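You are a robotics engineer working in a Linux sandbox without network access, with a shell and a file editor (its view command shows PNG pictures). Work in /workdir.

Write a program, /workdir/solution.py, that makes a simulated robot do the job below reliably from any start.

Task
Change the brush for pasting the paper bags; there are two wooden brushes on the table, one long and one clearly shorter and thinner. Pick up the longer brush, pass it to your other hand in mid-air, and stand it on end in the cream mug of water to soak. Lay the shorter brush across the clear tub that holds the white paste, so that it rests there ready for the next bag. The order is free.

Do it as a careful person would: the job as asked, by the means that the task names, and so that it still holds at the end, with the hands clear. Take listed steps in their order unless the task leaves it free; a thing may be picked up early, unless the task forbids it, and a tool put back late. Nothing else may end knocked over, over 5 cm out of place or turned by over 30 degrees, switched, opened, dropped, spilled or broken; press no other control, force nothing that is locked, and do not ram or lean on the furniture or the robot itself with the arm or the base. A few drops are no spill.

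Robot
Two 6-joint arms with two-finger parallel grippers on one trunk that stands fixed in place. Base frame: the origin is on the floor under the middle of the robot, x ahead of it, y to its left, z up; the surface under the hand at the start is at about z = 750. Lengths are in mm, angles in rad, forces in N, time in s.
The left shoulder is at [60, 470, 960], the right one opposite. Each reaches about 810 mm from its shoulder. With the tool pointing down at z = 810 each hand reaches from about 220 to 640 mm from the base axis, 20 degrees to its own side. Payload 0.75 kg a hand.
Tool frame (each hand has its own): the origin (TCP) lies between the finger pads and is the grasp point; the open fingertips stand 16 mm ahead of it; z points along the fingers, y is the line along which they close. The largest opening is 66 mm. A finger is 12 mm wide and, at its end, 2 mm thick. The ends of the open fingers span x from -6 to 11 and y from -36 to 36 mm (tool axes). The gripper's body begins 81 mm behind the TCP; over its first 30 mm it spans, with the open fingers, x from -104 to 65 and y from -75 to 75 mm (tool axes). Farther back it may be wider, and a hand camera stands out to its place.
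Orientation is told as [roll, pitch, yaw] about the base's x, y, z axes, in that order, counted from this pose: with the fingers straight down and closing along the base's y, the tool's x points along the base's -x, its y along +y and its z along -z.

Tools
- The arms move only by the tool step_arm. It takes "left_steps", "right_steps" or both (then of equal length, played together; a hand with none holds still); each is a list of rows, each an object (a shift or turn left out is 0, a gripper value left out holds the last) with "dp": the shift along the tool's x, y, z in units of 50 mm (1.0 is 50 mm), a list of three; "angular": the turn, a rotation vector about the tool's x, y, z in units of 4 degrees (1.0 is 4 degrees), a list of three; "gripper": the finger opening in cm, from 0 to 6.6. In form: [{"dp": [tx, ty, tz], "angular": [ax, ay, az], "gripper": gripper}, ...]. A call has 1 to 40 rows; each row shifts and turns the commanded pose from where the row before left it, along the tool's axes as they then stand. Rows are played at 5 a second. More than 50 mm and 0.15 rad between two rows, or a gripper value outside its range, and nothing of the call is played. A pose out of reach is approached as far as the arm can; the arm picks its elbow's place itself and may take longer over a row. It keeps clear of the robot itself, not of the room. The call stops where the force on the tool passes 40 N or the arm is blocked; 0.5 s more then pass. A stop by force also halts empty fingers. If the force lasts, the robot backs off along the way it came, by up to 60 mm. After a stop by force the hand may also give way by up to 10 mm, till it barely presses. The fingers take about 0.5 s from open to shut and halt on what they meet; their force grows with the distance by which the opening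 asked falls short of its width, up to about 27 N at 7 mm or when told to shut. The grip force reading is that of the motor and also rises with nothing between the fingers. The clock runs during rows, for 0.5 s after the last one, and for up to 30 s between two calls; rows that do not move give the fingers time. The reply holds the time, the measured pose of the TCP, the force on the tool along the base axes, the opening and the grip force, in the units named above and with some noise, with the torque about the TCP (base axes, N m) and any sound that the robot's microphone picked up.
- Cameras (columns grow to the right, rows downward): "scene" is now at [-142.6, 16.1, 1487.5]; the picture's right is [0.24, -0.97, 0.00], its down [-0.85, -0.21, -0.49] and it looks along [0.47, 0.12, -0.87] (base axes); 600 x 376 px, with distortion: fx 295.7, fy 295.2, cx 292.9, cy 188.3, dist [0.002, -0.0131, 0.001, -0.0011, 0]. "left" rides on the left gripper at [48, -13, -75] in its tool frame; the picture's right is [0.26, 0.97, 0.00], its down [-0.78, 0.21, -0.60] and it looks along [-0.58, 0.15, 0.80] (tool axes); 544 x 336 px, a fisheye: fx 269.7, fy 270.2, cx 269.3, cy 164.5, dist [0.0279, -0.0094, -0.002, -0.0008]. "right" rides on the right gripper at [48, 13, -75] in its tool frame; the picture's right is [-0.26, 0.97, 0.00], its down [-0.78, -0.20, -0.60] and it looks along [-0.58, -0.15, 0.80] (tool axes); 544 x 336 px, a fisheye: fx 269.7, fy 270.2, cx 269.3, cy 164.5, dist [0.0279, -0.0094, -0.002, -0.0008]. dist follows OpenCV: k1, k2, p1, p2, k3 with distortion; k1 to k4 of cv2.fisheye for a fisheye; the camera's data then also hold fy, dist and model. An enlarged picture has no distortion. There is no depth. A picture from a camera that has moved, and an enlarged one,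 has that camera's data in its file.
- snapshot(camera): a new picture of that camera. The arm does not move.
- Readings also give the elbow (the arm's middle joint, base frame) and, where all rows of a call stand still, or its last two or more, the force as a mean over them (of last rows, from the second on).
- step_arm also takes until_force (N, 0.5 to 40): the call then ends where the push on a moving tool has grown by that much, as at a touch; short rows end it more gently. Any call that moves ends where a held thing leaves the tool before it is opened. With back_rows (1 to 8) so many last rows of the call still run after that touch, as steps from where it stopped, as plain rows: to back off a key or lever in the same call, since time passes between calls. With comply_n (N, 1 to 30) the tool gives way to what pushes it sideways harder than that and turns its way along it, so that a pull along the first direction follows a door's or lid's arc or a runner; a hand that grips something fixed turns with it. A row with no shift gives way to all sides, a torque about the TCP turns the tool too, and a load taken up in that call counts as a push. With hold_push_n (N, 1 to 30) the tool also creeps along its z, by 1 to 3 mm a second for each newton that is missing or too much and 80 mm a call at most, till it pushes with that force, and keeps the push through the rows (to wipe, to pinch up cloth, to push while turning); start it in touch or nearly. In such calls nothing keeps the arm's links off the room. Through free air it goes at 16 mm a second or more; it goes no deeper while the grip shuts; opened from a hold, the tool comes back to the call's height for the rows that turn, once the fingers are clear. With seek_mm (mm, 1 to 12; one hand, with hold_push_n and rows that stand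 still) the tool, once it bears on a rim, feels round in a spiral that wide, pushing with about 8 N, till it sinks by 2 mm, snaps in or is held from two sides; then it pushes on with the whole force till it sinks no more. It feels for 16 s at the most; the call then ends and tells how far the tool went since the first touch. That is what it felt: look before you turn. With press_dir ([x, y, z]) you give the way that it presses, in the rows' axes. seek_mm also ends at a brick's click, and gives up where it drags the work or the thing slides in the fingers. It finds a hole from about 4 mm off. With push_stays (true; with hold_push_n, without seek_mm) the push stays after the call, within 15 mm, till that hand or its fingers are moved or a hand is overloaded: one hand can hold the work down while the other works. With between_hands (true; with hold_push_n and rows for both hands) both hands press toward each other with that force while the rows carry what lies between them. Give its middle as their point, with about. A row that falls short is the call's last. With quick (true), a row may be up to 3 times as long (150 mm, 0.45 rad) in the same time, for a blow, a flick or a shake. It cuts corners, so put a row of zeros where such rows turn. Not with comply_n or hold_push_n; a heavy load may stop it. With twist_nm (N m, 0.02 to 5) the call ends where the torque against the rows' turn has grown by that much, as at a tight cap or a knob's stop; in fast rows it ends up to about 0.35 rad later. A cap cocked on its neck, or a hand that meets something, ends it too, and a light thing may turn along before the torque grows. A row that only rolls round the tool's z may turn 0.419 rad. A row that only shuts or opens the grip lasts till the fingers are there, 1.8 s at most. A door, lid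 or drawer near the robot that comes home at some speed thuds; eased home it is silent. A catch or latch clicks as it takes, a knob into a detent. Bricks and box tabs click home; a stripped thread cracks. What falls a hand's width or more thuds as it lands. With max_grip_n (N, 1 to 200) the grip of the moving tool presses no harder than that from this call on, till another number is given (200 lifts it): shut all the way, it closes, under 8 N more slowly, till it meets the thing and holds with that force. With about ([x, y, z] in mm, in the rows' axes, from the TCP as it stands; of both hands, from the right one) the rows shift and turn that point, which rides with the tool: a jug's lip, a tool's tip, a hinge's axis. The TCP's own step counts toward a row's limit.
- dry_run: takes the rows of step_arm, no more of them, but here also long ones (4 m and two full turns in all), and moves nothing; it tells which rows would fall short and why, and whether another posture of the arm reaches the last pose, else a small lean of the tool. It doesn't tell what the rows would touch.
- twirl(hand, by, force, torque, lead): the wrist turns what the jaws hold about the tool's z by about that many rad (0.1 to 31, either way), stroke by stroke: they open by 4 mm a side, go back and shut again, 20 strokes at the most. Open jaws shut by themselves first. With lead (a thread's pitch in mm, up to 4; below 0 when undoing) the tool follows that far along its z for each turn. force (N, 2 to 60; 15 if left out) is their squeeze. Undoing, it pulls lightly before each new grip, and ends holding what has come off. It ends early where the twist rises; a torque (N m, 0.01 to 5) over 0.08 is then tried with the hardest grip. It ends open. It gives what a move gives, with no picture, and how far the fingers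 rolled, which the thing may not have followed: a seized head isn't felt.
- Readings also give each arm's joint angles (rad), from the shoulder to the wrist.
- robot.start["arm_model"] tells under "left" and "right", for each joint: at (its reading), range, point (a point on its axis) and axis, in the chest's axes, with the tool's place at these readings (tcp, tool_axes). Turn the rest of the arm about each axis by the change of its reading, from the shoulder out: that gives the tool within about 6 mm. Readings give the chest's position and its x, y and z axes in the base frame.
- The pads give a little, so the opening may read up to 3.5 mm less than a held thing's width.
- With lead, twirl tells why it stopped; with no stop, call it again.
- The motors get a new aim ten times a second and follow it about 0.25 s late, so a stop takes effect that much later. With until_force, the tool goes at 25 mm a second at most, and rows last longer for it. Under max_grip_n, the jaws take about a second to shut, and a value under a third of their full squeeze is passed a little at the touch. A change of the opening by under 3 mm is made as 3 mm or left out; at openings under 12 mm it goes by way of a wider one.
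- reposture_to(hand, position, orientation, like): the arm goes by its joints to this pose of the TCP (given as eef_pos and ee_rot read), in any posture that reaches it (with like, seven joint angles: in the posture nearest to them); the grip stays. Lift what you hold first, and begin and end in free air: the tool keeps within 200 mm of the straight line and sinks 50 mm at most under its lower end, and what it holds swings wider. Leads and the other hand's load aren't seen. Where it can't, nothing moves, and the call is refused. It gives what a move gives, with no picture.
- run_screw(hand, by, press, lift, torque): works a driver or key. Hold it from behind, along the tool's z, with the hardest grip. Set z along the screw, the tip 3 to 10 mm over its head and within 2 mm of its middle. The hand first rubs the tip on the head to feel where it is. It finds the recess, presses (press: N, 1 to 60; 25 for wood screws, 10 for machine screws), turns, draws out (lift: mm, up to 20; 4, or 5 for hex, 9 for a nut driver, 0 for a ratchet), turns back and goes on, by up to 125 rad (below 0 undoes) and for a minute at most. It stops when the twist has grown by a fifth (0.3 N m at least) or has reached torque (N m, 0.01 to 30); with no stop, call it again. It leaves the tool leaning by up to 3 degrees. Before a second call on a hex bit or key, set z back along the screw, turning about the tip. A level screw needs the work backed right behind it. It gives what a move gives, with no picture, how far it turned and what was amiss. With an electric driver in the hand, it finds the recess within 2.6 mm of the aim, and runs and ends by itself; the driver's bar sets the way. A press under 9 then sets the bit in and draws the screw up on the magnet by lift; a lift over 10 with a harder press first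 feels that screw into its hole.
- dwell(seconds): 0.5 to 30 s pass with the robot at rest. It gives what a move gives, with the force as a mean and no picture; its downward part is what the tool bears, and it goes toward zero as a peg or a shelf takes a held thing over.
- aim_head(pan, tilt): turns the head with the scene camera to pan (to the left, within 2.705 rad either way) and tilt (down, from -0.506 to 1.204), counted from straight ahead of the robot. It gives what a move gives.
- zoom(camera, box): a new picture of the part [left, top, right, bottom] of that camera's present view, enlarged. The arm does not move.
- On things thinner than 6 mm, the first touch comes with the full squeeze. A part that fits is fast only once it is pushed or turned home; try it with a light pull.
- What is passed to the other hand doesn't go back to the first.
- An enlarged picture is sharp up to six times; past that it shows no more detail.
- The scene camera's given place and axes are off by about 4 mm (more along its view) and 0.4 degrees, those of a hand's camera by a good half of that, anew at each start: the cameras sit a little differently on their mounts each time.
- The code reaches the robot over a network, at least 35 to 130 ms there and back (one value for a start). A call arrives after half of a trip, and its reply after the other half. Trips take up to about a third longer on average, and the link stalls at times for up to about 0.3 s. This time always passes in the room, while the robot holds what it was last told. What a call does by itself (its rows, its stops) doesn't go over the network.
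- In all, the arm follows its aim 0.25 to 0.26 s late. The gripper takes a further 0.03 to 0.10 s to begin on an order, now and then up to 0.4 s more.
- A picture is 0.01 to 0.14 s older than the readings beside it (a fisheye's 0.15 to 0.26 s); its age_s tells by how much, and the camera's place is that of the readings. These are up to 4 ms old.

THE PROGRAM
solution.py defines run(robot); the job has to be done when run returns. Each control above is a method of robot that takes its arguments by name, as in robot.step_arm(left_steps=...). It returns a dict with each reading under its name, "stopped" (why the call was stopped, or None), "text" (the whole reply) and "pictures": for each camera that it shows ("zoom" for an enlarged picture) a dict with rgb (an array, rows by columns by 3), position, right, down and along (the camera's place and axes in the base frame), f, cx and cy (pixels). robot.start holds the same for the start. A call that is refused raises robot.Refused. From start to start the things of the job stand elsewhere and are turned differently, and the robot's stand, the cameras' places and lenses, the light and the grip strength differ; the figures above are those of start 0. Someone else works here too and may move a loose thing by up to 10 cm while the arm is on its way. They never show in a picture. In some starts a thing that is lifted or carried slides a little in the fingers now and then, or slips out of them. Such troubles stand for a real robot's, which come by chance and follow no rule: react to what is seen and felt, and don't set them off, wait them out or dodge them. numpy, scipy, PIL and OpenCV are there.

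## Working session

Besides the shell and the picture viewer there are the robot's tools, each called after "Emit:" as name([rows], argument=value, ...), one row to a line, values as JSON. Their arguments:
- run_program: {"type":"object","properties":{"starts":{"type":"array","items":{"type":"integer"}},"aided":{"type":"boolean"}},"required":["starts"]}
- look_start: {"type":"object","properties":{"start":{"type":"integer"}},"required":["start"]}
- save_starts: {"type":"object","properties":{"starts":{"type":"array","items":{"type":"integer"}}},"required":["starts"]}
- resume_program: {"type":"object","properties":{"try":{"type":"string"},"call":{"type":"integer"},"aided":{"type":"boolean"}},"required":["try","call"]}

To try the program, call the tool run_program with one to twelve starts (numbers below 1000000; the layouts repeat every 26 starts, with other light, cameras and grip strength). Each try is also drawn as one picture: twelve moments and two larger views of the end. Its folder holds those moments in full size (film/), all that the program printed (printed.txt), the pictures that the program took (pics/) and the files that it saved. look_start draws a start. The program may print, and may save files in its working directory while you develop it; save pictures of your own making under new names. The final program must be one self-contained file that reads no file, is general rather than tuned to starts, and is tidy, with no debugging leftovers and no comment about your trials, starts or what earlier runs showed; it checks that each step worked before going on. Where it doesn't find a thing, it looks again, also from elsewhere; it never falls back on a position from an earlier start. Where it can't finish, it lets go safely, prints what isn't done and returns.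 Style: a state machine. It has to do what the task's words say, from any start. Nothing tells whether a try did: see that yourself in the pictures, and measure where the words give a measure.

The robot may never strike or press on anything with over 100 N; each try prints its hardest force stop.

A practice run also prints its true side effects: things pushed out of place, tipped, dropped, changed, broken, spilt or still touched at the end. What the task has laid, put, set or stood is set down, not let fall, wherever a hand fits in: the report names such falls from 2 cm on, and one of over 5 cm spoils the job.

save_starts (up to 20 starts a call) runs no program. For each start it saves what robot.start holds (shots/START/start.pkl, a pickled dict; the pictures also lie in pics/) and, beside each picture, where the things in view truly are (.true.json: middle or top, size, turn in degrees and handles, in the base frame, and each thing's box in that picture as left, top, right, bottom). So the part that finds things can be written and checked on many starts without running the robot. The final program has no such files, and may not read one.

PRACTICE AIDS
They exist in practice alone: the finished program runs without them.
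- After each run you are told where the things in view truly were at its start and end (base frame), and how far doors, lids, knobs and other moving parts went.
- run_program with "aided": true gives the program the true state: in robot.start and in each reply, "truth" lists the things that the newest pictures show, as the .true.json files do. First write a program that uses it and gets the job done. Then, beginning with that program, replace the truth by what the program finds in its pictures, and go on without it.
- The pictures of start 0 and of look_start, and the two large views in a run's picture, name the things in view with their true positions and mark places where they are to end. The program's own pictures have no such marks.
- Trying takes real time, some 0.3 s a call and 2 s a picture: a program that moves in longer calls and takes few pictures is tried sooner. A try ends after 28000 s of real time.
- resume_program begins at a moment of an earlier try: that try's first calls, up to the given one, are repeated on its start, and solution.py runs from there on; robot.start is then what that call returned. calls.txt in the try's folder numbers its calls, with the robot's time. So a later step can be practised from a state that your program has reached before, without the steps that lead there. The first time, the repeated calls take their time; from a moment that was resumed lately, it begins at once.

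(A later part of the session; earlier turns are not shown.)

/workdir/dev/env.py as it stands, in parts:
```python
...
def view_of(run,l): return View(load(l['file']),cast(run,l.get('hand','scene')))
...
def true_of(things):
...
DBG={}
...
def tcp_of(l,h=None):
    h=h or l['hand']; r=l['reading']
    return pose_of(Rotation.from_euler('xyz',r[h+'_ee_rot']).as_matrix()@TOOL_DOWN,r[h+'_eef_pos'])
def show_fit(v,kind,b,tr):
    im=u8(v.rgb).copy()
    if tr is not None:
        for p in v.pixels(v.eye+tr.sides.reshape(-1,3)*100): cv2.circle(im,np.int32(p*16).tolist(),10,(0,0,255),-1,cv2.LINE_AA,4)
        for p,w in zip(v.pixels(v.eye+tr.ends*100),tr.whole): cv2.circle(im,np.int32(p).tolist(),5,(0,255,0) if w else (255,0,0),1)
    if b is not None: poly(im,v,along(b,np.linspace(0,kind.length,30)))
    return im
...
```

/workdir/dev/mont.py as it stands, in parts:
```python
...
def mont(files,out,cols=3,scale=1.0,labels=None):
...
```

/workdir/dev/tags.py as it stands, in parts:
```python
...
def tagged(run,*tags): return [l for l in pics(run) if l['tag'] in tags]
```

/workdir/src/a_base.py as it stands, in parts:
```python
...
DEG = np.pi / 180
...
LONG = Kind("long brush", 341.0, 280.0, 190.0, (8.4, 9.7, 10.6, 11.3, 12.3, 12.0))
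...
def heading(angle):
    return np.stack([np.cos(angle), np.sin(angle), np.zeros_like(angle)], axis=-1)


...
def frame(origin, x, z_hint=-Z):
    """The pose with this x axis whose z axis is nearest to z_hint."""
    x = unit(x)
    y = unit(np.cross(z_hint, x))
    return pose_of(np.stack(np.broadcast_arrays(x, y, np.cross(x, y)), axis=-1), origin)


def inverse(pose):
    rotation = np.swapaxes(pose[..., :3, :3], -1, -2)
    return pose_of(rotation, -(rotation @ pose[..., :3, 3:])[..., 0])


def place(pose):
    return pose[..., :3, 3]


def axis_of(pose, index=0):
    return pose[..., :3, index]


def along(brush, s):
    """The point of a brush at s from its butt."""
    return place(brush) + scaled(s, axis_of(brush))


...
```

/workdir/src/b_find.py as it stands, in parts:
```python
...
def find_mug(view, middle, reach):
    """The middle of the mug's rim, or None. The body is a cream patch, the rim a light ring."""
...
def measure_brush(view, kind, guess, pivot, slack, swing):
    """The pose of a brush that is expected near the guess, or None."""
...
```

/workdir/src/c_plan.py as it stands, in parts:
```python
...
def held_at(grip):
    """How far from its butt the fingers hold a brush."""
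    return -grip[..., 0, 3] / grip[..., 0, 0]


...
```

```bash
cd /workdir && awk '/STATE pass_long/{f=1} f{print} /STATE survey/&&f{c++; if(c>=1) exit}' runs/012_start1/dbg.txt | cut -c1-190; ls runs/012_start1/pics | head -40 | tr '\n' ' '
```

```text
STATE pass_long t32 cpu7
  plan cost 2.6 s 47
      t35 l n12 p[ 260.7 -157.3  967.8] q[ -76   36   65   20   36 -117] F[  6 -26   0] w5.8 g32.2 
    pic#7 zoom
    measure n60 whole[1 1] misfit 24.4 bias -0.01 d [-8.7  2.9  1.4] a [-0.3  1.8]
  held mid[ 361.6 -102.3  968.2] yaw29.1 el-1.3 TRUE [359.0, -102.0, 974.0] yaw30.0 el3 foot962.0
      t36 r n2 p[ 340.4 -469.6 1077.9] q[  0 -15 102   1  93   0] F[4 1 1] w66.0 g0.1 
      t40 r n16 p[ 367.2 -202.2  971.9] q[ 13  31 105  78 101 -46] F[-3 -1  3] w66.0 g0.0 
      t41 r n6 p[ 349.7 -176.7  966.3] q[ 17  31 107  81  98 -47] F[ 9  1 -1] w66.0 g0.0 
    pic#8 right
    measure n52 whole[0 1] misfit 16.6 bias -0.07 d [-11.8   8.2  13.3] a [0.1 8.3]
  standoff 65.0 error [ 0.5 -5.4 15.8] moved [-9.2 11.7 -8.2]
      t43 r n5 p[ 341.2 -162.4  961.5] q[ 19  31 109  83  96 -48] F[ 8  1 -1] w66.0 g0.0 
    pic#9 right
    measure n57 whole[0 1] misfit 15.0 bias 0.02 d [-8.5 -1.2  0.2] a [-0.3  7.9]
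  standoff 65.0 error [0.4 0.8 0.6] moved [-10.   12.8  -6.9]
      t45 r n6 p[ 323.2 -129.4  957. ] q[ 25  31 109  86  93 -48] F[12  4 -7] w66.0 g0.0 
      t46 r n4 p[ 323.  -129.2  957.8] q[ 25  30 110  87  93 -48] F[11  5 -8] w66.0 g0.2 
      t48 r n4 p[ 322.2 -129.4  962.5] q[ 25  30 110  87  93 -48] F[12  6 -7] w66.0 g0.0 
    pic#10 right
    measure n58 whole[0 1] misfit 14.6 bias -0.03 d [-2.6 -3.6 -5.9] a [0.1 9. ]
  standoff 28 error [-1.   3.4 -5.8] moved [-6.6  8.6 -3.3]
      t49 r n5 p[ 312.3 -111.   965.3] q[ 28  29 110  89  91 -48] F[ 7  4 -7] w66.0 g0.1 
    pic#11 right
    measure n54 whole[0 1] misfit 28.1 bias -0.04 d [-3.2 -1.1 -1. ] a [0.  8.6]
  standoff 0 error [-0.9  1.7  0.9] moved [-6.3  8.2 -2.2]
      t51 r n2 p[ 312.7 -110.2  966.3] q[ 28  29 110  89  91 -48] F[ 3  2 -1] w6.8 g31.8 
      t53 l n8 p[ 259.3 -157.7  972.3] q[ -76   36   65   19   36 -117] F[ 0  0 -5] w47.8 g0.1 
      t56 l n11 p[ 229.5 -101.9 1034.6] q[ -78   20   79   21   38 -119] F[  6 -20   2] w47.8 g0.1 
      t60 l n21 p[ 341.4  474.5 1080.3] q[  2 -14 102  -2  93   2] F[12 -1  4] w47.8 g0.0 
STATE stand_long t60 cpu8
  plan cost 1.5 s 125
      t68 r n28 p[ 470.4  -96.5 1129.3] q[ 23  24  70  73  75 112] F[-15  -6  -4] w6.8 g31.8 
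    pic#12 zoom
    mug share 0.89 ring 1.00
    measure n69 whole[0 1] misfit 17.6 bias -0.09 d [-19.4   0.1  -9.9] a [-12.   9.]
  held mid[ 472.5 -112.6 1106.7] yaw-130.3 el-77.8 TRUE [468.0, -114.0, 1120.0] yaw-159.0 el67 foot958.0
  tip over mug [43.9 31.1 95. ] lean 12
      t70 r n8 p[ 456.7  -96.3 1070.6] q[ 24  25  75  67  74 117] F[1 1 5] w6.8 g31.5 
      t71 r n4 p[ 453.4  -96.8 1062.4] q[ 24  25  77  67  74 117] F[4 2 4] w6.8 g31.5 
    pic#13 zoom
    mug share 0.89 ring 0.94
    measure n82 whole[0 1] misfit 16.9 bias -0.02 d [-22.9  -0.6 -10.2] a [-9.6 10.3]
  held mid[ 452.5 -114.4 1045.6] yaw-137.0 el-63.7 TRUE [448.0, -115.0, 1055.0] yaw-150.0 el55 foot911.0
  tip over mug [-8.   4.2 47.7] lean 26
      t73 r n5 p[ 458.7  -99.7 1035. ] q[ 24  27  78  67  74 114] F[2 1 5] w6.8 g32.2 
      t74 r n4 p[ 461.4 -101.1 1034.3] q[ 24  27  78  67  74 113] F[ 0 -1  4] w6.8 g32.0 
    pic#14 zoom
    mug share 0.86 ring 0.91
    measure n82 whole[0 1] misfit 13.9 bias 0.04 d [-23.1  -0.5 -10.1] a [-10.1  10.4]
  held mid[ 461.  -118.4 1017.4] yaw-136.3 el-64.1 TRUE [457.0, -119.0, 1026.0] yaw-150.0 el55 foot882.0
  tip over mug [ 2.8 -0.6 19. ] lean 26
      t78 r n14 p[ 444.5 -113.8  929.8] q[23 32 92 74 68 94] F[4 1 6] w6.6 g31.8 
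    pic#15 zoom
    mug share 0.88 ring 0.32
    measure n82 whole[1 1] misfit 20.6 bias -0.10 d [-32.2  -1.2  -7. ] a [ -3.9 -15.6]
  held mid[ 447.9 -142.   929.7] yaw-114.9 el-40.6 TRUE [448.0, -146.0, 929.0] yaw-120.0 el38 foot820.0
  TROUBLE the mug and the brush over it are not both to be seen
STATE recover t78 cpu9
      t82 r n16 p[ 464.8 -102.1 1049.6] q[ 23  27  75  66  75 119] F[ 2  1 -6] w6.6 g32.3  heard: thud
   NOTE heard: thud
STATE survey t82 cpu9
000_left.json 000_left.png 000_right.json 000_right.png 000_scene.json 000_scene.png 005_zoom.json 005_zoom.png 006_zoom.json 006_zoom.png 007_zoom.json 007_zoom.png 008_zoom.json 008_zoom.png 014_left.json 014_left.png 017_left.json 017_left.png 021_left.json 021_left.png 026_zoom.json 026_zoom.png 031_right.json 031_right.png 033_right.json 033_right.png 038_right.json 038_right.png 040_right.json 040_right.png 049_zoom.json 049_zoom.png 052_zoom.json 052_zoom.png 056_zoom.json 056_zoom.png 058_zoom.json 058_zoom.png 064_zoom.json 064_zoom.png 
```

```bash
cd /workdir && for s in 2 6; do echo == $s; awk '/STATE stand_long/{f=1} /STATE pick_narrow|STATE search/{f=0} f{print}' runs/012_start$s/dbg.txt | grep -v "pic#\|mug share\|tub score\|handle \|  tub \|  narrow" | cut -c1-150; done; cat dev/tags.py dev/mont.py
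```

```text
== 2
STATE stand_long t64 cpu7
  plan cost 1.7 s 106
      t68 r n15 p[ 332.9 -149.8 1138.4] q[ 22  12 104  96  99  37] F[15  8 -3] w4.4 g32.0 
    measure n82 whole[1 1] misfit 15.9 bias 0.24 d [ 8.5  4.2 -0.8] a [ 0.5 -3.9]
  held mid[ 360.1 -139.4 1070.3] yaw36.7 el-63.0 TRUE [353.0, -135.0, 1069.0] yaw38.0 el63 foot913.0
  tip over mug [  8.5 -14.   73.4] lean 27
      t71 r n7 p[ 319.4 -139.5 1100.1] q[ 24  15 109  96  98  28] F[ 2 -1  6] w4.4 g32.2 
      t72 r n5 p[ 324.  -136.1 1084.5] q[ 24  17 109  96  98  27] F[-1 -1  4] w4.4 g31.9 
    measure n82 whole[1 1] misfit 19.9 bias 0.21 d [ 7.1  5.1 -0.8] a [ 0.6 -3.2]
  held mid[ 349.7 -125.8 1017.3] yaw38.2 el-62.8 TRUE [343.0, -122.0, 1016.0] yaw39.0 el63 foot860.0
  tip over mug [-2.   2.4 20.6] lean 27
      t76 r n15 p[ 342.5 -124.2  976.9] q[ 25  34 106  94  99  13] F[-14  -8  10] w4.4 g31.8 
    measure n43 whole[1 0] misfit 60.2 bias 0.69 d [86.  10.4  7.3] a [ -4.4 -18.7]
  held mid[398.8 -96.7 842.4] yaw5.8 el-57.5 TRUE [360.0, -111.0, 910.0] yaw40.0 el63 foot754.0
  tip in mug [  77.2   -6.4 -146.3]
  TROUBLE the bristles have not gone into the mug
STATE recover t76 cpu8
      t80 r n16 p[ 327.5 -133.7 1105.4] q[ 24  15 106  96  97  34] F[ 0 -1 -9] w4.4 g31.9 
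STATE survey t80 cpu8
      t86 r n22 p[ 337.4 -470.4 1079.3] q[ -2 -15 103   2  93  -1] F[ 1  0 -8] w4.4 g32.2 
  mug [413.9 -80.1 845. ] 6 TRUE [424.0, -69.0, 797.0] yaw30.0 foot750.0
  long None TRUE [403.0, -474.0, 1094.0] yaw0.0 el4 foot1078.0
STATE stand_long t86 cpu10
  plan cost 1.6 s 106
      t97 r n35 p[ 421.2 -190.2 1153. ] q[  52   -7  127 -136   53  -12] F[0 1 5] w4.4 g32.0 
    measure n81 whole[0 1] misfit 10.6 bias 0.10 d [2.1 4.3 5. ] a [-0.4 -1.7]
  held mid[ 417.3 -157.7 1094.9] yaw87.9 el-63.2 TRUE [405.0, -152.0, 1095.0] yaw87.0 el63 foot938.0
  tip over mug [ 6.2 -1.7 97.7] lean 27
      t100 r n9 p[ 414.5 -187.2 1073.4] q[  53    3  134 -142   66    0] F[2 2 8] w4.4 g31.8 
    measure n82 whole[0 1] misfit 10.2 bias 0.06 d [4.9 3.9 4.9] a [ 0.1 -2.3]
  held mid[ 409.5 -154.  1012.5] yaw90.4 el-63.3 TRUE [397.0, -148.0, 1014.0] yaw90.0 el64 foot857.0
  tip over mug [-4.9  3.7 15.2] lean 27
      t104 r n14 p[ 419.7 -172.8  971.8] q[  54   24  133 -144   83   12] F[ -5 -10  11] w4.4 g31.9 
      t105 r n4 p[ 419.7 -169.9  971.7] q[  54   25  132 -144   83   12] F[ -6 -12  10] w4.4 g32.4 
    measure n82 whole[1 0] misfit 20.6 bias 0.05 d [10.8  3.6  4.5] a [ 0.2 -2.6]
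  held mid[ 414.7 -134.   905.6] yaw90.2 el-63.0 TRUE [401.0, -129.0, 912.0] yaw92.0 el63 foot755.0
  tip in mug [  1.5  24.4 -91.4]
      t109 r n11 p[ 417.7 -165.9  965.3] q[  55   25  132 -144   83   12] F[-3 -5  5] w64.5 g0.0 
      t111 r n10 p[ 342.7 -192.6  949.7] q[  66   25  144 -132   94   17] F[ 5  7 -7] w64.5 g0.0 
STATE survey t111 cpu11
      t119 r n31 p[ 338.7 -472.9 1071.3] q[ -1 -14 103   1  93  -1] F[  1   1 -10] w64.5 g0.0 
    standing score 1.00 towards 180 veer 0 lean 34
  mug [413.9 -80.1 845. ] 6 TRUE [424.0, -69.0, 797.0] yaw30.0 foot750.0
  long mid[349.9 -80.1 898.4] yaw-0.0 el-56.0 TRUE [396.0, -140.0, 899.0] yaw84.0 el56 foot754.0
== 6
STATE stand_long t64 cpu8
  plan cost 2.2 s 114
      t69 r n15 p[ 359.4 -102.4 1131.8] q[26 20 94 98 95 40] F[16  9 -3] w6.5 g22.2 
    measure n95 whole[1 1] misfit 13.1 bias 0.25 d [40.1  5.7  0.5] a [1.4 1.5]
  held mid[ 388.1  -76.8 1043.1] yaw50.0 el-62.2 TRUE [372.0, -70.0, 1056.0] yaw50.0 el62 foot901.0
  tip over mug [ 0.2 18.3 47.3] lean 28
      t71 r n6 p[ 358.1 -121.2 1113. ] q[24 20 98 97 98 35] F[11  7  0] w6.5 g22.0 
      t72 r n4 p[ 356.7 -121.7 1110.5] q[24 20 98 97 98 34] F[1 1 4] w6.5 g22.5 
      t74 r n4 p[ 357.5 -121.1 1105.6] q[24 21 98 97 97 34] F[-4  1  4] w6.5 g22.2 
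    measure n95 whole[1 1] misfit 14.4 bias 0.28 d [39.3  7.5  0.1] a [1.5 1.6]
  held mid[ 385.   -96.8 1016.9] yaw49.7 el-62.1 TRUE [370.0, -89.0, 1029.0] yaw50.0 el62 foot874.0
  tip over mug [-2.3 -1.6 21.2] lean 28
      t78 r n15 p[ 375.7 -103.5  996.5] q[25 37 96 96 98 21] F[-11  -7   6] w6.5 g22.1 
    measure n57 whole[1 0] misfit 74.0 bias 0.73 d [115.   13.7   8.1] a [ -5.  -13.9]
  held mid[432.1 -59.7 842.3] yaw16.3 el-57.8 TRUE [386.0, -72.0, 921.0] yaw50.0 el61 foot768.0
  tip in mug [  80.2   -0.  -147.1]
  TROUBLE the bristles have not gone into the mug
STATE recover t78 cpu9
      t82 r n16 p[ 361.8 -116.2 1127.1] q[24 20 95 97 97 42] F[ 0  0 -8] w6.2 g21.7 
STATE survey t82 cpu9
      t86 r n22 p[ 337.6 -470.7 1083.4] q[ -1 -16 102   2  93  -1] F[12  0  4] w6.2 g22.0 
  mug [437.9 -33.3 845. ] 6 TRUE [440.0, -48.0, 797.0] yaw-90.0 foot750.0
  long None TRUE [410.0, -475.0, 1083.0] yaw-1.0 el4 foot1066.0
STATE stand_long t86 cpu12
  plan cost 2.4 s 114
      t99 r n32 p[ 441.  -144.2 1136.8] q[  61    7  106 -103   64  -36] F[-1 -1  4] w6.2 g22.4 
    measure n57 whole[0 1] misfit 6.4 bias 0.04 d [8.  8.4 3.7] a [ 3.  -1.9]
  held mid[ 436.1 -104.  1085.5] yaw92.1 el-58.9 TRUE [434.0, -94.0, 1076.0] yaw80.0 el62 foot921.0
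  tip over mug [-6.  17.1 94.5] lean 31
      t101 r n8 p[ 447.1 -153.3 1066. ] q[  59   13  113 -110   66  -22] F[2 1 6] w6.2 g21.8 
      t102 r n4 p[ 447.5 -156.2 1063.7] q[  59   13  114 -110   66  -22] F[2 3 5] w6.2 g22.2 
    measure n53 whole[1 1] misfit 7.4 bias 0.10 d [26.4  7.6  3.7] a [-0.8  4.5]
  held mid[ 449.2 -113.2  993.1] yaw77.8 el-63.6 TRUE [440.0, -107.0, 1000.0] yaw81.0 el63 foot843.0
  tip over mug [23.2 -4.9 -4.6] lean 26
      t104 r n6 p[ 427.2 -150.7 1072. ] q[  62   11  114 -107   68  -27] F[ 8 11 -5] w6.2 g21.9 
      t106 r n5 p[ 423.5 -153.  1085.1] q[  63    9  114 -106   68  -28] F[ 2  0 -8] w6.2 g22.3 
      t108 r n4 p[ 423.6 -151.9 1088.5] q[  63    9  114 -106   68  -27] F[  0   0 -10] w6.2 g22.1 
    measure n53 whole[1 1] misfit 10.8 bias 0.09 d [25.5  7.6  3.8] a [-0.5  4.6]
  held mid[ 425.7 -109.1 1018.9] yaw77.3 el-63.4 TRUE [416.0, -103.0, 1026.0] yaw80.0 el63 foot869.0
  tip over mug [ 3.6 -0.4 21.4] lean 27
      t111 r n15 p[ 425.7 -130.6  995.7] q[  64   24  114 -111   74  -11] F[ -5 -12   4] w6.2 g21.7 
      t113 r n5 p[ 425.8 -128.5  980.8] q[  64   26  114 -111   75  -10] F[-3 -7  5] w6.2 g22.2 
    measure n48 whole[1 0] misfit 18.5 bias 0.18 d [28.8  6.7  2.9] a [-0.8  4.3]
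  held mid[427.  -84.3 908.2] yaw77.9 el-62.9 TRUE [418.0, -79.0, 916.0] yaw81.0 el63 foot759.0
  tip in mug [  4.4  25.8 -88.6]
      t116 r n11 p[ 425.9 -127.5  980.6] q[  64   26  113 -111   75  -10] F[-2 -8  4] w64.5 g0.0 
      t119 r n11 p[ 341.2 -125.   968.1] q[  77   25  120 -102   83   -9] F[ 5 12 -9] w64.5 g0.0 
STATE survey t119 cpu14
      t126 r n29 p[ 337.9 -475.7 1073.2] q[ -3 -14 103   2  93  -3] F[ 3  0 -6] w64.5 g0.1 
    standing score 1.00 towards 189 veer 0 lean 34
  mug [439.9 -34.3 845. ] 5 TRUE [440.0, -48.0, 797.0] yaw-90.0 foot750.0
  long mid[376.7 -44.3 898.4] yaw9.0 el-56.0 TRUE [417.0, -90.0, 898.0] yaw72.0 el55 foot754.0
from lib import *
def pics(run):
    log=[]
    with open(run+'/log.pkl','rb') as f:
        while True:
            try: x=pickle.load(f)
            except EOFError: break
            if isinstance(x,tuple): log[x[1]]['guess']=x[2]; continue
            log+= x if isinstance(x,list) else [x]
    fs=[f for f in sorted(glob.glob(run+'/pics/*.png')) if not os.path.basename(f).startswith('000_')]
    if len(fs)!=len(log): print('MISMATCH',run,len(fs),len(log))
    for f,l in zip(fs,log): l['file']=f
    return log
def tagged(run,*tags): return [l for l in pics(run) if l['tag'] in tags]
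import sys
from PIL import Image, ImageDraw
def mont(files,out,cols=3,scale=1.0,labels=None):
    ims=[Image.open(f).convert('RGB') if isinstance(f,str) else Image.fromarray(f) for f in files]
    ims=[i.resize((int(i.width*scale),int(i.height*scale)),Image.LANCZOS) if scale!=1 else i for i in ims]
    w=max(i.width for i in ims);h=max(i.height for i in ims)
    W=Image.new('RGB',(w*cols,h*((len(ims)+cols-1)//cols)))
    for k,i in enumerate(ims):
        W.paste(i,(w*(k%cols),h*(k//cols)))
        lab=labels[k] if labels else ('/'.join(files[k].split('/')[-3:]) if isinstance(files[k],str) else str(k))
        ImageDraw.Draw(W).text((w*(k%cols)+3,h*(k//cols)+2),lab,fill=(0,255,255))
    W.save(out)
if __name__=='__main__':
    mont(sys.argv[4:],sys.argv[1],int(sys.argv[2]),float(sys.argv[3]))
```

```bash
cd /workdir && cat dev/env.py; ls runs/012_start1/pics/*zoom.png | head -12 | tr '\n' ' '; cd dev && python3 mont.py /tmp/m.png 3 0.7 ../runs/012_start1/pics/026_zoom.png ../runs/012_start1/pics/031_right.png ../runs/012_start1/pics/040_right.png ../runs/012_start1/pics/049_zoom.png ../runs/012_start1/pics/056_zoom.png ../runs/012_start1/pics/058_zoom.png
```

```text
from tags import *
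import time
np.set_printoptions(precision=1,suppress=True,linewidth=200)
for f in ('a_base','b_view','b_find','c_plan'):
    if os.path.exists(f'/workdir/src/{f}.py'): exec(compile(open(f'/workdir/src/{f}.py').read(),f,'exec'))
OLD=['/workdir/runs/'+r for r in ['007_start0','008_start3','008_start9','008_start12','008_start15','008_start19','008_start24']]
def cast(run,cam): return colour_cast(load(f'{run}/pics/000_{cam}.png')['rgb'])
def view_of(run,l): return View(load(l['file']),cast(run,l.get('hand','scene')))
def survey_of(run): return View(stitched([load(l['file']) for l in tagged(run,'tile')]),cast(run,'scene'))
def true_of(things):
    T={t['name']:t for t in things}; o={}
    for n,k,key in(('paste brush',LONG,'long'),('narrow brush',NARROW,'narrow')):
        if n in T:
            u=heading(np.array(T[n]['yaw']*DEG)); o[key]=frame(np.array(T[n]['centre'])-u*k.length/2,u)
    if 'mug' in T:
        u=heading(np.array(T['mug']['yaw']*DEG)); c=np.array(T['mug']['centre'])-19*u; c[2]=MUG_RIM; o['mug']=frame(c,u,Z)
    if 'paste tub' in T:
        t=np.array(T['paste tub']['centre']); t[2]=TUB_RIM; o['tub']=frame(t,heading(np.array(T['paste tub']['yaw']*DEG)),Z)
    return o
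def u8(a): return np.clip(a,0,255).astype(np.uint8)
def poly(im,v,P,col=(0,255,0)):
    p=v.pixels(np.array(P))
    if np.abs(p).max()<1e4: cv2.polylines(im,[np.int32(p*16)],False,col,1,cv2.LINE_AA,4)
def dbg(*a): print(*a,end=' ')
DBG={}
def dbg(*a): print(*a)
def dbg_brush(b, kind):
    u = axis_of(b)
    return f"mid{along(b, kind.length/2)} yaw{np.degrees(np.arctan2(u[1],u[0])):.1f} el{np.degrees(np.arcsin(u[2])):.1f}"
def tcp_of(l,h=None):
    h=h or l['hand']; r=l['reading']
    return pose_of(Rotation.from_euler('xyz',r[h+'_ee_rot']).as_matrix()@TOOL_DOWN,r[h+'_eef_pos'])
def show_fit(v,kind,b,tr):
    im=u8(v.rgb).copy()
    if tr is not None:
        for p in v.pixels(v.eye+tr.sides.reshape(-1,3)*100): cv2.circle(im,np.int32(p*16).tolist(),10,(0,0,255),-1,cv2.LINE_AA,4)
        for p,w in zip(v.pixels(v.eye+tr.ends*100),tr.whole): cv2.circle(im,np.int32(p).tolist(),5,(0,255,0) if w else (255,0,0),1)
    if b is not None: poly(im,v,along(b,np.linspace(0,kind.length,30)))
    return im
def dbg_guess(*a): pass
runs/012_start1/pics/005_zoom.png runs/012_start1/pics/006_zoom.png runs/012_start1/pics/007_zoom.png runs/012_start1/pics/008_zoom.png runs/012_start1/pics/026_zoom.png runs/012_start1/pics/049_zoom.png runs/012_start1/pics/052_zoom.png runs/012_start1/pics/056_zoom.png runs/012_start1/pics/058_zoom.png runs/012_start1/pics/064_zoom.png runs/012_start1/pics/065_zoom.png runs/012_start1/pics/066_zoom.png 
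```

View /tmp/m.png

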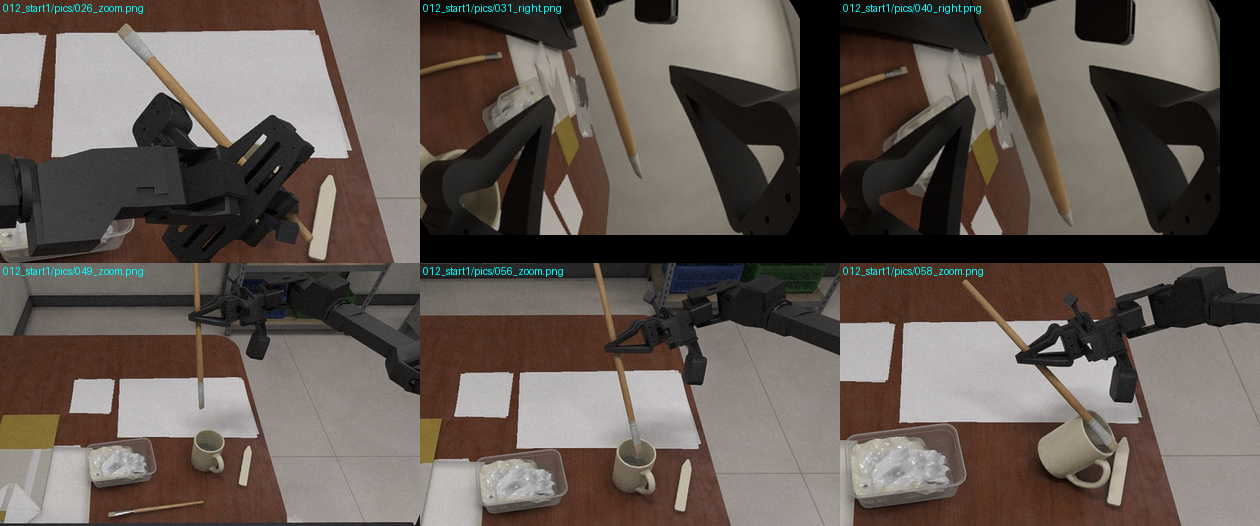

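```bash
cd /workdir/dev && cat > t9.py <<'EOF'
from env import *
import sys
def dbg(*a): pass
def true_brush(things,name,kind,down=True):
    t={t['name']:t for t in things}.get(name)
    if t is None: return None
    ext=t['foot_top_z'][1]-t['foot_top_z'][0]
    el=np.arcsin(np.clip((ext-9)/kind.length,0,1))
    for _ in range(3): el=np.arcsin(np.clip((ext-9*np.cos(el))/kind.length,0,1))
    u=heading(np.array(t['yaw']*DEG))*np.cos(el)-Z*np.sin(el)*(1 if down else -1)
    return frame(np.array(t['centre'])-u*kind.length/2,u)
if __name__=='__main__':
  ims=[];labs=[]
  for run in sorted(sum([glob.glob(f'/workdir/runs/{p}_start*') for p in sys.argv[1:]],[])):
    for l in tagged(run,'stand_long'):
        if 'guess' not in l or l['cam']!='zoom': continue
        v=view_of(run,l); T=true_of(l['truth']); tb=true_brush(l['truth'],'paste brush',LONG)
        if 'mug' not in T or tb is None: continue
        mug=find_mug(v,place(T['mug']),110)
        b=measure_brush(v,LONG,*l['guess'][1:])
        te=along(tb,341)-place(T['mug']); tcp=tcp_of(l,list(l['held'])[0]); g=inverse(tcp)@tb
        if b is None or mug is None: print(run[-12:],'none',te); continue
        e=along(b,341)-mug
        print(run[-12:],os.path.basename(l['file'])[:3],DBG['trace'].whole.astype(int),'est',e,'true',te,'err',e-te,'| tcp-line',place(g)+held_at(g)*axis_of(g),'dir',np.degrees(axis_of(g)[1:]),'s %.0f'%held_at(g))
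        if np.linalg.norm(e-te)>40: ims.append(show_fit(v,LONG,b,DBG['trace'])); labs.append(run[-10:])
  if ims: mont(ims,'/tmp/m.png',2,0.9,labs)
EOF
python3 t9.py 010 012
```

```text
    mug share 0.90 ring 0.98
    measure n83 whole[1 1] misfit 8.4 bias -0.06 d [18.5 -0.9  4.7] a [-3.8 -2.4]
s/010_start0 049 [1 1] est [ 4.2 -9.2 73.7] true [-4.6 -9.9 71.5] err [8.7 0.7 2.2] | tcp-line [ 0.  -0.8 -0.9] dir [ 1.5 -2.4] s 93
    mug share 0.86 ring 0.94
    measure n83 whole[0 1] misfit 6.7 bias -0.04 d [11.   0.1  5.1] a [ 1.7 -2.4]
s/010_start0 055 [0 1] est [-20.3   2.6  31.8] true [-11.2  -2.1  14.6] err [-9.   4.8 17.3] | tcp-line [ 0. -1. -2.] dir [ 1.6 -2.4] s 93
    mug share 0.90 ring 0.91
    measure n83 whole[0 1] misfit 6.7 bias -0.06 d [11.2  0.1  5.2] a [ 1.7 -2.4]
s/010_start0 058 [0 1] est [ 0.9 -0.5 18.7] true [10.8 -5.1  1.6] err [-9.9  4.6 17.1] | tcp-line [ 0.  -0.8 -1.6] dir [ 1.5 -2.4] s 93
    mug share 0.86 ring 0.94
    measure n84 whole[1 1] misfit 4.7 bias 0.15 d [17.7  0.2  3. ] a [-1.3 -6.3]
s/010_start0 062 [1 1] est [-10.5 -24.1 -87.5] true [-17.8 -26.  -88.2] err [7.3 1.9 0.7] | tcp-line [ 0.  -1.4 -2.7] dir [-0.8 -6.5] s 94
    mug share 0.89 ring 1.00
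    measure n93 whole[0 1] misfit 16.5 bias 0.01 d [-35.1  -9.3   2.4] a [-3.6  3.4]
/010_start19 049 [0 1] est [  1.1  10.2 129.4] true [ -9.   17.1 122.5] err [10.  -6.9  6.9] | tcp-line [  0.   13.  -13.4] dir [ 0.1 10.5] s 144
    mug share 0.89 ring 0.94
    measure n94 whole[0 1] misfit 27.2 bias 0.07 d [-33.5 -12.9   3. ] a [-3.2  2.9]
/010_start19 052 [0 1] est [ 0.4 -1.1 16.5] true [-5.9  6.1 10.3] err [ 6.3 -7.1  6.2] | tcp-line [  0.   15.3 -13.6] dir [ 0.7 10. ] s 142
    mug share 0.92 ring 0.92
    measure n100 whole[0 1] misfit 49.9 bias 0.06 d [-37.4 -15.1   2.7] a [-2.5  4.8]
/010_start19 056 [0 1] est [ 14.4  22.6 -78.2] true [ 10.4  28.4 -89.1] err [ 3.9 -5.8 10.9] | tcp-line [  0.   17.  -13.9] dir [ 0.5 11.1] s 140
    mug share 0.97 ring 1.00
    measure n86 whole[0 1] misfit 5.7 bias 0.16 d [ 3.2 -0.9  6.1] a [ 2.6 -0.3]
/010_start24 047 [0 1] est [-8.1  9.9 59.5] true [-18.7   7.5  56.3] err [10.6  2.4  3.2] | tcp-line [ 0.   4.2 -2.6] dir [-2.3 -2.4] s 94
    mug share 0.97 ring 0.98
    measure n86 whole[0 1] misfit 5.8 bias 0.07 d [ 3.4 -1.1  6.1] a [ 2.7 -0.2]
/010_start24 050 [0 1] est [-0.1 -1.4 19.4] true [-10.7  -3.5  16.3] err [10.7  2.1  3.1] | tcp-line [ 0.   4.4 -3. ] dir [-2.3 -2.4] s 95
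    mug share 0.92 ring 0.94
    measure n83 whole[1 0] misfit 16.6 bias 0.08 d [10.4 -1.   6. ] a [-0.7 -0.9]
/010_start24 053 [1 0] est [ 26.9  10.  -91.9] true [  3.3  11.5 -88.7] err [23.6 -1.5 -3.2] | tcp-line [ 0.   4.8 -2.6] dir [-2.2 -2.3] s 96
    mug share 0.89 ring 1.00
    measure n69 whole[0 1] misfit 17.6 bias -0.09 d [-19.4   0.1  -9.9] a [-12.   9.]
s/012_start1 049 [0 1] est [43.7 30.5 95. ] true [  3.4  37.4 115.1] err [ 40.4  -6.9 -20.1] | tcp-line [  0.    0.2 -16.5] dir [ 1.3 11.8] s 155
    mug share 0.88 ring 0.93
    measure n82 whole[0 1] misfit 16.9 bias -0.02 d [-22.9  -0.6 -10.2] a [-9.6 10.3]
s/012_start1 052 [0 1] est [-7.2  3.6 47.7] true [-43.2  10.4  68. ] err [ 36.   -6.8 -20.3] | tcp-line [  0.   -0.3 -15.3] dir [-0.  11.7] s 154
    mug share 0.90 ring 0.92
    measure n82 whole[0 1] misfit 13.9 bias 0.04 d [-23.1  -0.5 -10.1] a [-10.1  10.4]
s/012_start1 056 [0 1] est [ 2.6 -0.2 19. ] true [-34.2   6.4  39. ] err [ 36.8  -6.6 -20. ] | tcp-line [  0.    1.  -14.9] dir [ 0.  11.8] s 153
    mug share 0.87 ring 0.31
    measure n82 whole[1 1] misfit 20.6 bias -0.10 d [-32.2  -1.2  -7. ] a [ -3.9 -15.6]
s/012_start1 none [-23.8 -55.5 -21. ]
    mug share 0.91 ring 1.00
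    measure n82 whole[0 1] misfit 5.7 bias 0.05 d [1.4 0.2 5.5] a [0.6 0.4]
/012_start12 046 [0 1] est [-7.7  4.6 90.9] true [ 5.4  4.6 70.8] err [-13.1   0.   20.1] | tcp-line [ 0.  -4.5  3.1] dir [4.3 1.7] s 101
    mug share 0.90 ring 0.91
    measure n82 whole[0 1] misfit 8.1 bias -0.03 d [2.9 0.4 6. ] a [0.7 0.3]
/012_start12 049 [0 1] est [-0.3  1.2 17. ] true [12.8  1.2 -1.7] err [-13.1  -0.   18.7] | tcp-line [ 0.  -5.6  2.3] dir [4.5 2. ] s 101
    mug share 0.92 ring 0.92
    measure n82 whole[1 1] misfit 8.6 bias 0.16 d [11.9  0.7  6. ] a [-4.2 -3.2]
/012_start12 053 [1 1] est [  7.8 -25.  -83.9] true [  4.6 -22.  -88.6] err [ 3.2 -3.   4.7] | tcp-line [ 0.  -7.1  2.3] dir [ 4.4 -1.8] s 102
    mug share 0.94 ring 0.98
    measure n82 whole[1 1] misfit 15.9 bias 0.24 d [ 8.5  4.2 -0.8] a [ 0.5 -3.9]
s/012_start2 050 [1 1] est [  7.8 -12.6  73.4] true [  2.1 -12.2  69.4] err [ 5.7 -0.4  4. ] | tcp-line [ 0.  -6.3 -2.3] dir [-2.7 -3.8] s 98
    mug share 0.95 ring 0.94
    measure n82 whole[1 1] misfit 19.9 bias 0.21 d [ 7.1  5.1 -0.8] a [ 0.6 -3.2]
s/012_start2 054 [1 1] est [-2.6  1.8 20.6] true [-8.7  1.7 16.4] err [6.  0.1 4.2] | tcp-line [ 0.  -7.  -2.9] dir [-2.9 -3.4] s 99
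    mug share 0.89 ring 0.92
    measure n43 whole[1 0] misfit 60.2 bias 0.69 d [86.  10.4  7.3] a [ -4.4 -18.7]
s/012_start2 057 [1 0] est [  76.6   -8.  -146.3] true [  8.4  14.4 -89.1] err [ 68.2 -22.4 -57.2] | tcp-line [ 0.  -8.2 -3.5] dir [-2.8 -2.8] s 101
    mug share 0.92 ring 0.99
    measure n81 whole[0 1] misfit 10.6 bias 0.10 d [2.1 4.3 5. ] a [-0.4 -1.7]
s/012_start2 068 [0 1] est [ 6.5 -2.3 97.7] true [ 1.2 -2.9 94.9] err [5.4 0.5 2.9] | tcp-line [  0.  -16.3 -12.8] dir [ 2.7 -2.3] s 102
    mug share 0.96 ring 0.94
    measure n82 whole[0 1] misfit 10.2 bias 0.06 d [4.9 3.9 4.9] a [ 0.1 -2.3]
s/012_start2 070 [0 1] est [-5.6  3.1 15.2] true [-10.5   0.1  13.3] err [5.  3.1 1.9] | tcp-line [  0.  -17.  -12.2] dir [ 2.4 -3. ] s 100
    mug share 0.88 ring 0.90
    measure n82 whole[1 0] misfit 20.6 bias 0.05 d [10.8  3.6  4.5] a [ 0.2 -2.6]
s/012_start2 074 [1 0] est [  1.9  24.8 -91.4] true [ -9.1  21.3 -87.6] err [10.9  3.5 -3.8] | tcp-line [  0.  -17.4 -12.3] dir [ 1.5 -4. ] s 99
    mug share 0.89 ring 1.00
    measure n62 whole[1 1] misfit 3.6 bias 0.03 d [-3.6  4.7  3.4] a [-1.1  5.7]
s/012_start3 042 [1 1] est [15.2 10.8 54.8] true [ 7.3  7.  50.9] err [7.9 3.8 3.9] | tcp-line [ 0.  -1.3 -8.2] dir [1.6 3.2] s 116
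    mug share 0.89 ring 0.98
    measure n60 whole[1 1] misfit 3.1 bias 0.03 d [-2.7  4.6  3.5] a [-1.2  5.6]
s/012_start3 046 [1 1] est [ 1.  -1.1 21.3] true [-6.1 -4.4 17.4] err [7.1 3.3 3.9] | tcp-line [ 0.  -1.5 -8.7] dir [1.9 3.3] s 115
    mug share 0.91 ring 0.93
    measure n54 whole[1 0] misfit 5.7 bias 0.10 d [-0.3  5.   3.6] a [0.4 3.1]
s/012_start3 050 [1 0] est [-18.8  25.1 -84.8] true [-14.4  20.2 -89.1] err [-4.3  4.9  4.3] | tcp-line [ 0.  -1.8 -8.8] dir [1.7 3.3] s 115
    mug share 0.90 ring 1.00
    measure n84 whole[1 1] misfit 5.7 bias 0.11 d [17.9  0.1 -3.1] a [-3.  -0.8]
s/012_start4 047 [1 1] est [  6.  -14.1  76. ] true [ -9.3 -12.   79.9] err [15.3 -2.1 -4. ] | tcp-line [ 0.  -0.8 -2.5] dir [ 2.2 -0.3] s 100
    mug share 0.91 ring 0.93
    measure n84 whole[0 1] misfit 5.8 bias 0.04 d [ 9.5  0.4 -2.3] a [ 2.3 -0.5]
s/012_start4 050 [0 1] est [-16.8   5.4  32.9] true [-14.6   5.8  23.4] err [-2.3 -0.5  9.5] | tcp-line [ 0.  -2.3 -1.4] dir [ 2.5 -0.3] s 100
    mug share 0.92 ring 0.97
    measure n84 whole[0 1] misfit 4.1 bias 0.04 d [ 8.9  0.4 -2.3] a [ 2.1 -0.6]
s/012_start4 054 [0 1] est [ 0.7  1.5 22. ] true [ 1.5  2.7 11.4] err [-0.8 -1.1 10.6] | tcp-line [ 0.  -2.  -1.1] dir [ 2.3 -0.1] s 100
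    mug share 0.86 ring 0.94
    measure n85 whole[1 1] misfit 5.3 bias 0.15 d [17.5  0.4 -1.9] a [-2.  -1.5]
s/012_start4 058 [1 1] est [  0.2 -13.4 -93.2] true [-12.1 -11.4 -88.7] err [12.3 -2.  -4.6] | tcp-line [ 0.  -3.5 -1.1] dir [ 2.5 -1.1] s 101
    mug share 0.95 ring 1.00
    measure n85 whole[0 1] misfit 6.4 bias 0.08 d [-0.3 -5.1  4. ] a [-0.1  1.1]
s/012_start5 047 [0 1] est [ 2.6  8.3 90.9] true [ 8.7  5.6 79.1] err [-6.1  2.7 11.7] | tcp-line [ 0.  -2.3  0.8] dir [ 0.9 -1. ] s 110
    mug share 0.96 ring 0.96
    measure n84 whole[1 1] misfit 8.9 bias 0.16 d [10.9 -4.   3.4] a [-2. -2.]
s/012_start5 051 [1 1] est [ 9.8 -6.3  8.9] true [ 1.3 -3.7  6.1] err [ 8.5 -2.6  2.8] | tcp-line [ 0.  -1.8 -0.2] dir [ 0.3 -1. ] s 110
    mug share 0.95 ring 0.96
    measure n84 whole[1 1] misfit 8.1 bias 0.19 d [10.8 -3.8  3.5] a [-2.1 -2. ]
s/012_start5 054 [1 1] est [-4.  -1.7 17.9] true [-10.4   0.6  15.6] err [ 6.5 -2.3  2.3] | tcp-line [ 0.  -2.6 -1.2] dir [ 0.7 -1.1] s 110
    mug share 0.93 ring 0.94
    measure n84 whole[1 0] misfit 30.0 bias 0.14 d [ 7.8 -3.7  3.2] a [-2.3 -2.2]
s/012_start5 058 [1 0] est [ 19.   15.6 -83.5] true [ 10.1  22.  -86.4] err [ 8.9 -6.5  2.9] | tcp-line [ 0.  -2.7 -0.3] dir [ 0.7 -0.6] s 112
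    mug share 0.90 ring 1.00
    measure n95 whole[1 1] misfit 13.1 bias 0.25 d [40.1  5.7  0.5] a [1.4 1.5]
s/012_start6 052 [1 1] est [ 0.2 18.  47.3] true [-19.7  16.6  58. ] err [ 19.8   1.4 -10.7] | tcp-line [ 0.  -8.2  8.6] dir [-2.8  0.9] s 88
    mug share 0.90 ring 0.95
    measure n95 whole[1 1] misfit 14.4 bias 0.28 d [39.3  7.5  0.1] a [1.5 1.6]
s/012_start6 057 [1 1] est [-2.3 -1.8 21.2] true [-21.7  -2.4  31. ] err [19.3  0.6 -9.8] | tcp-line [ 0.  -8.7  8.2] dir [-3.1  1. ] s 88
    mug share 0.85 ring 0.92
    measure n57 whole[1 0] misfit 74.0 bias 0.73 d [115.   13.7   8.1] a [ -5.  -13.9]
s/012_start6 060 [1 0] est [  80.2   -0.3 -147.1] true [ -3.6  17.  -75.4] err [ 83.8 -17.3 -71.7] | tcp-line [  0.  -11.9   8.1] dir [-2.4  1.4] s 90
    mug share 0.88 ring 1.00
    measure n57 whole[0 1] misfit 6.4 bias 0.04 d [8.  8.4 3.7] a [ 3.  -1.9]
s/012_start6 071 [0 1] est [-6.  17.9 94.5] true [ 7.1  9.1 78. ] err [-13.1   8.8  16.5] | tcp-line [  0.  -18.7 -12.9] dir [2.2 3.5] s 93
    mug share 0.87 ring 0.94
    measure n53 whole[1 1] misfit 7.4 bias 0.10 d [26.4  7.6  3.7] a [-0.8  4.5]
s/012_start6 074 [1 1] est [25.1 -6.2 -4.6] true [11.1 -8.1 -0.1] err [14.1  2.  -4.5] | tcp-line [  0.  -18.8 -12.5] dir [2.4 2.8] s 91
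    mug share 0.86 ring 0.94
    measure n53 whole[1 1] misfit 10.8 bias 0.09 d [25.5  7.6  3.8] a [-0.5  4.6]
s/012_start6 079 [1 1] est [ 3.6 -0.6 21.4] true [-11.5  -3.2  26.4] err [15.1  2.6 -5. ] | tcp-line [  0.  -18.5 -13.2] dir [2.  3.1] s 93
    mug share 0.89 ring 0.86
    measure n48 whole[1 0] misfit 18.5 bias 0.18 d [28.8  6.7  2.9] a [-0.8  4.3]
s/012_start6 083 [1 0] est [  5.3  25.5 -88.6] true [-10.8  21.  -83.6] err [16.1  4.5 -5. ] | tcp-line [  0.  -18.1 -12.9] dir [2.6 2.6] s 90
    mug share 0.94 ring 1.00
    measure n84 whole[1 1] misfit 4.2 bias 0.08 d [14.3 -1.2  1.5] a [-2.8 -4.3]
s/012_start9 062 [1 1] est [  1.7 -12.6  69.5] true [  3.5 -11.5  61.8] err [-1.8 -1.1  7.7] | tcp-line [ 0.  -4.3  2.8] dir [ 5.4 -4.2] s 145
    mug share 0.95 ring 0.92
    measure n84 whole[0 1] misfit 2.8 bias 0.06 d [ 9.5 -0.3  1.8] a [ 1.7 -2.9]
s/012_start9 065 [0 1] est [-10.5   8.   30.1] true [-0.8  2.7 12.8] err [-9.7  5.3 17.3] | tcp-line [ 0.  -6.3  2.6] dir [ 5.3 -4.1] s 145
    mug share 0.95 ring 0.90
    measure n84 whole[0 1] misfit 3.1 bias 0.06 d [ 9.5 -0.3  1.7] a [ 1.8 -2.8]
s/012_start9 069 [0 1] est [-1.5  0.4 18.7] true [ 8.2 -5.3  0.8] err [-9.8  5.7 17.9] | tcp-line [ 0.  -7.   2.3] dir [ 5.6 -4.1] s 144
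    mug share 0.86 ring 0.91
    measure n84 whole[1 1] misfit 4.6 bias 0.15 d [ 2.6  0.8 -3.1] a [-2.5 -3.7]
s/012_start9 073 [1 1] est [-10.3 -10.1 -86.3] true [-14.6  -8.1 -88.1] err [ 4.4 -2.   1.9] | tcp-line [ 0.  -9.3 -3.2] dir [ 3.8 -3.7] s 159
```

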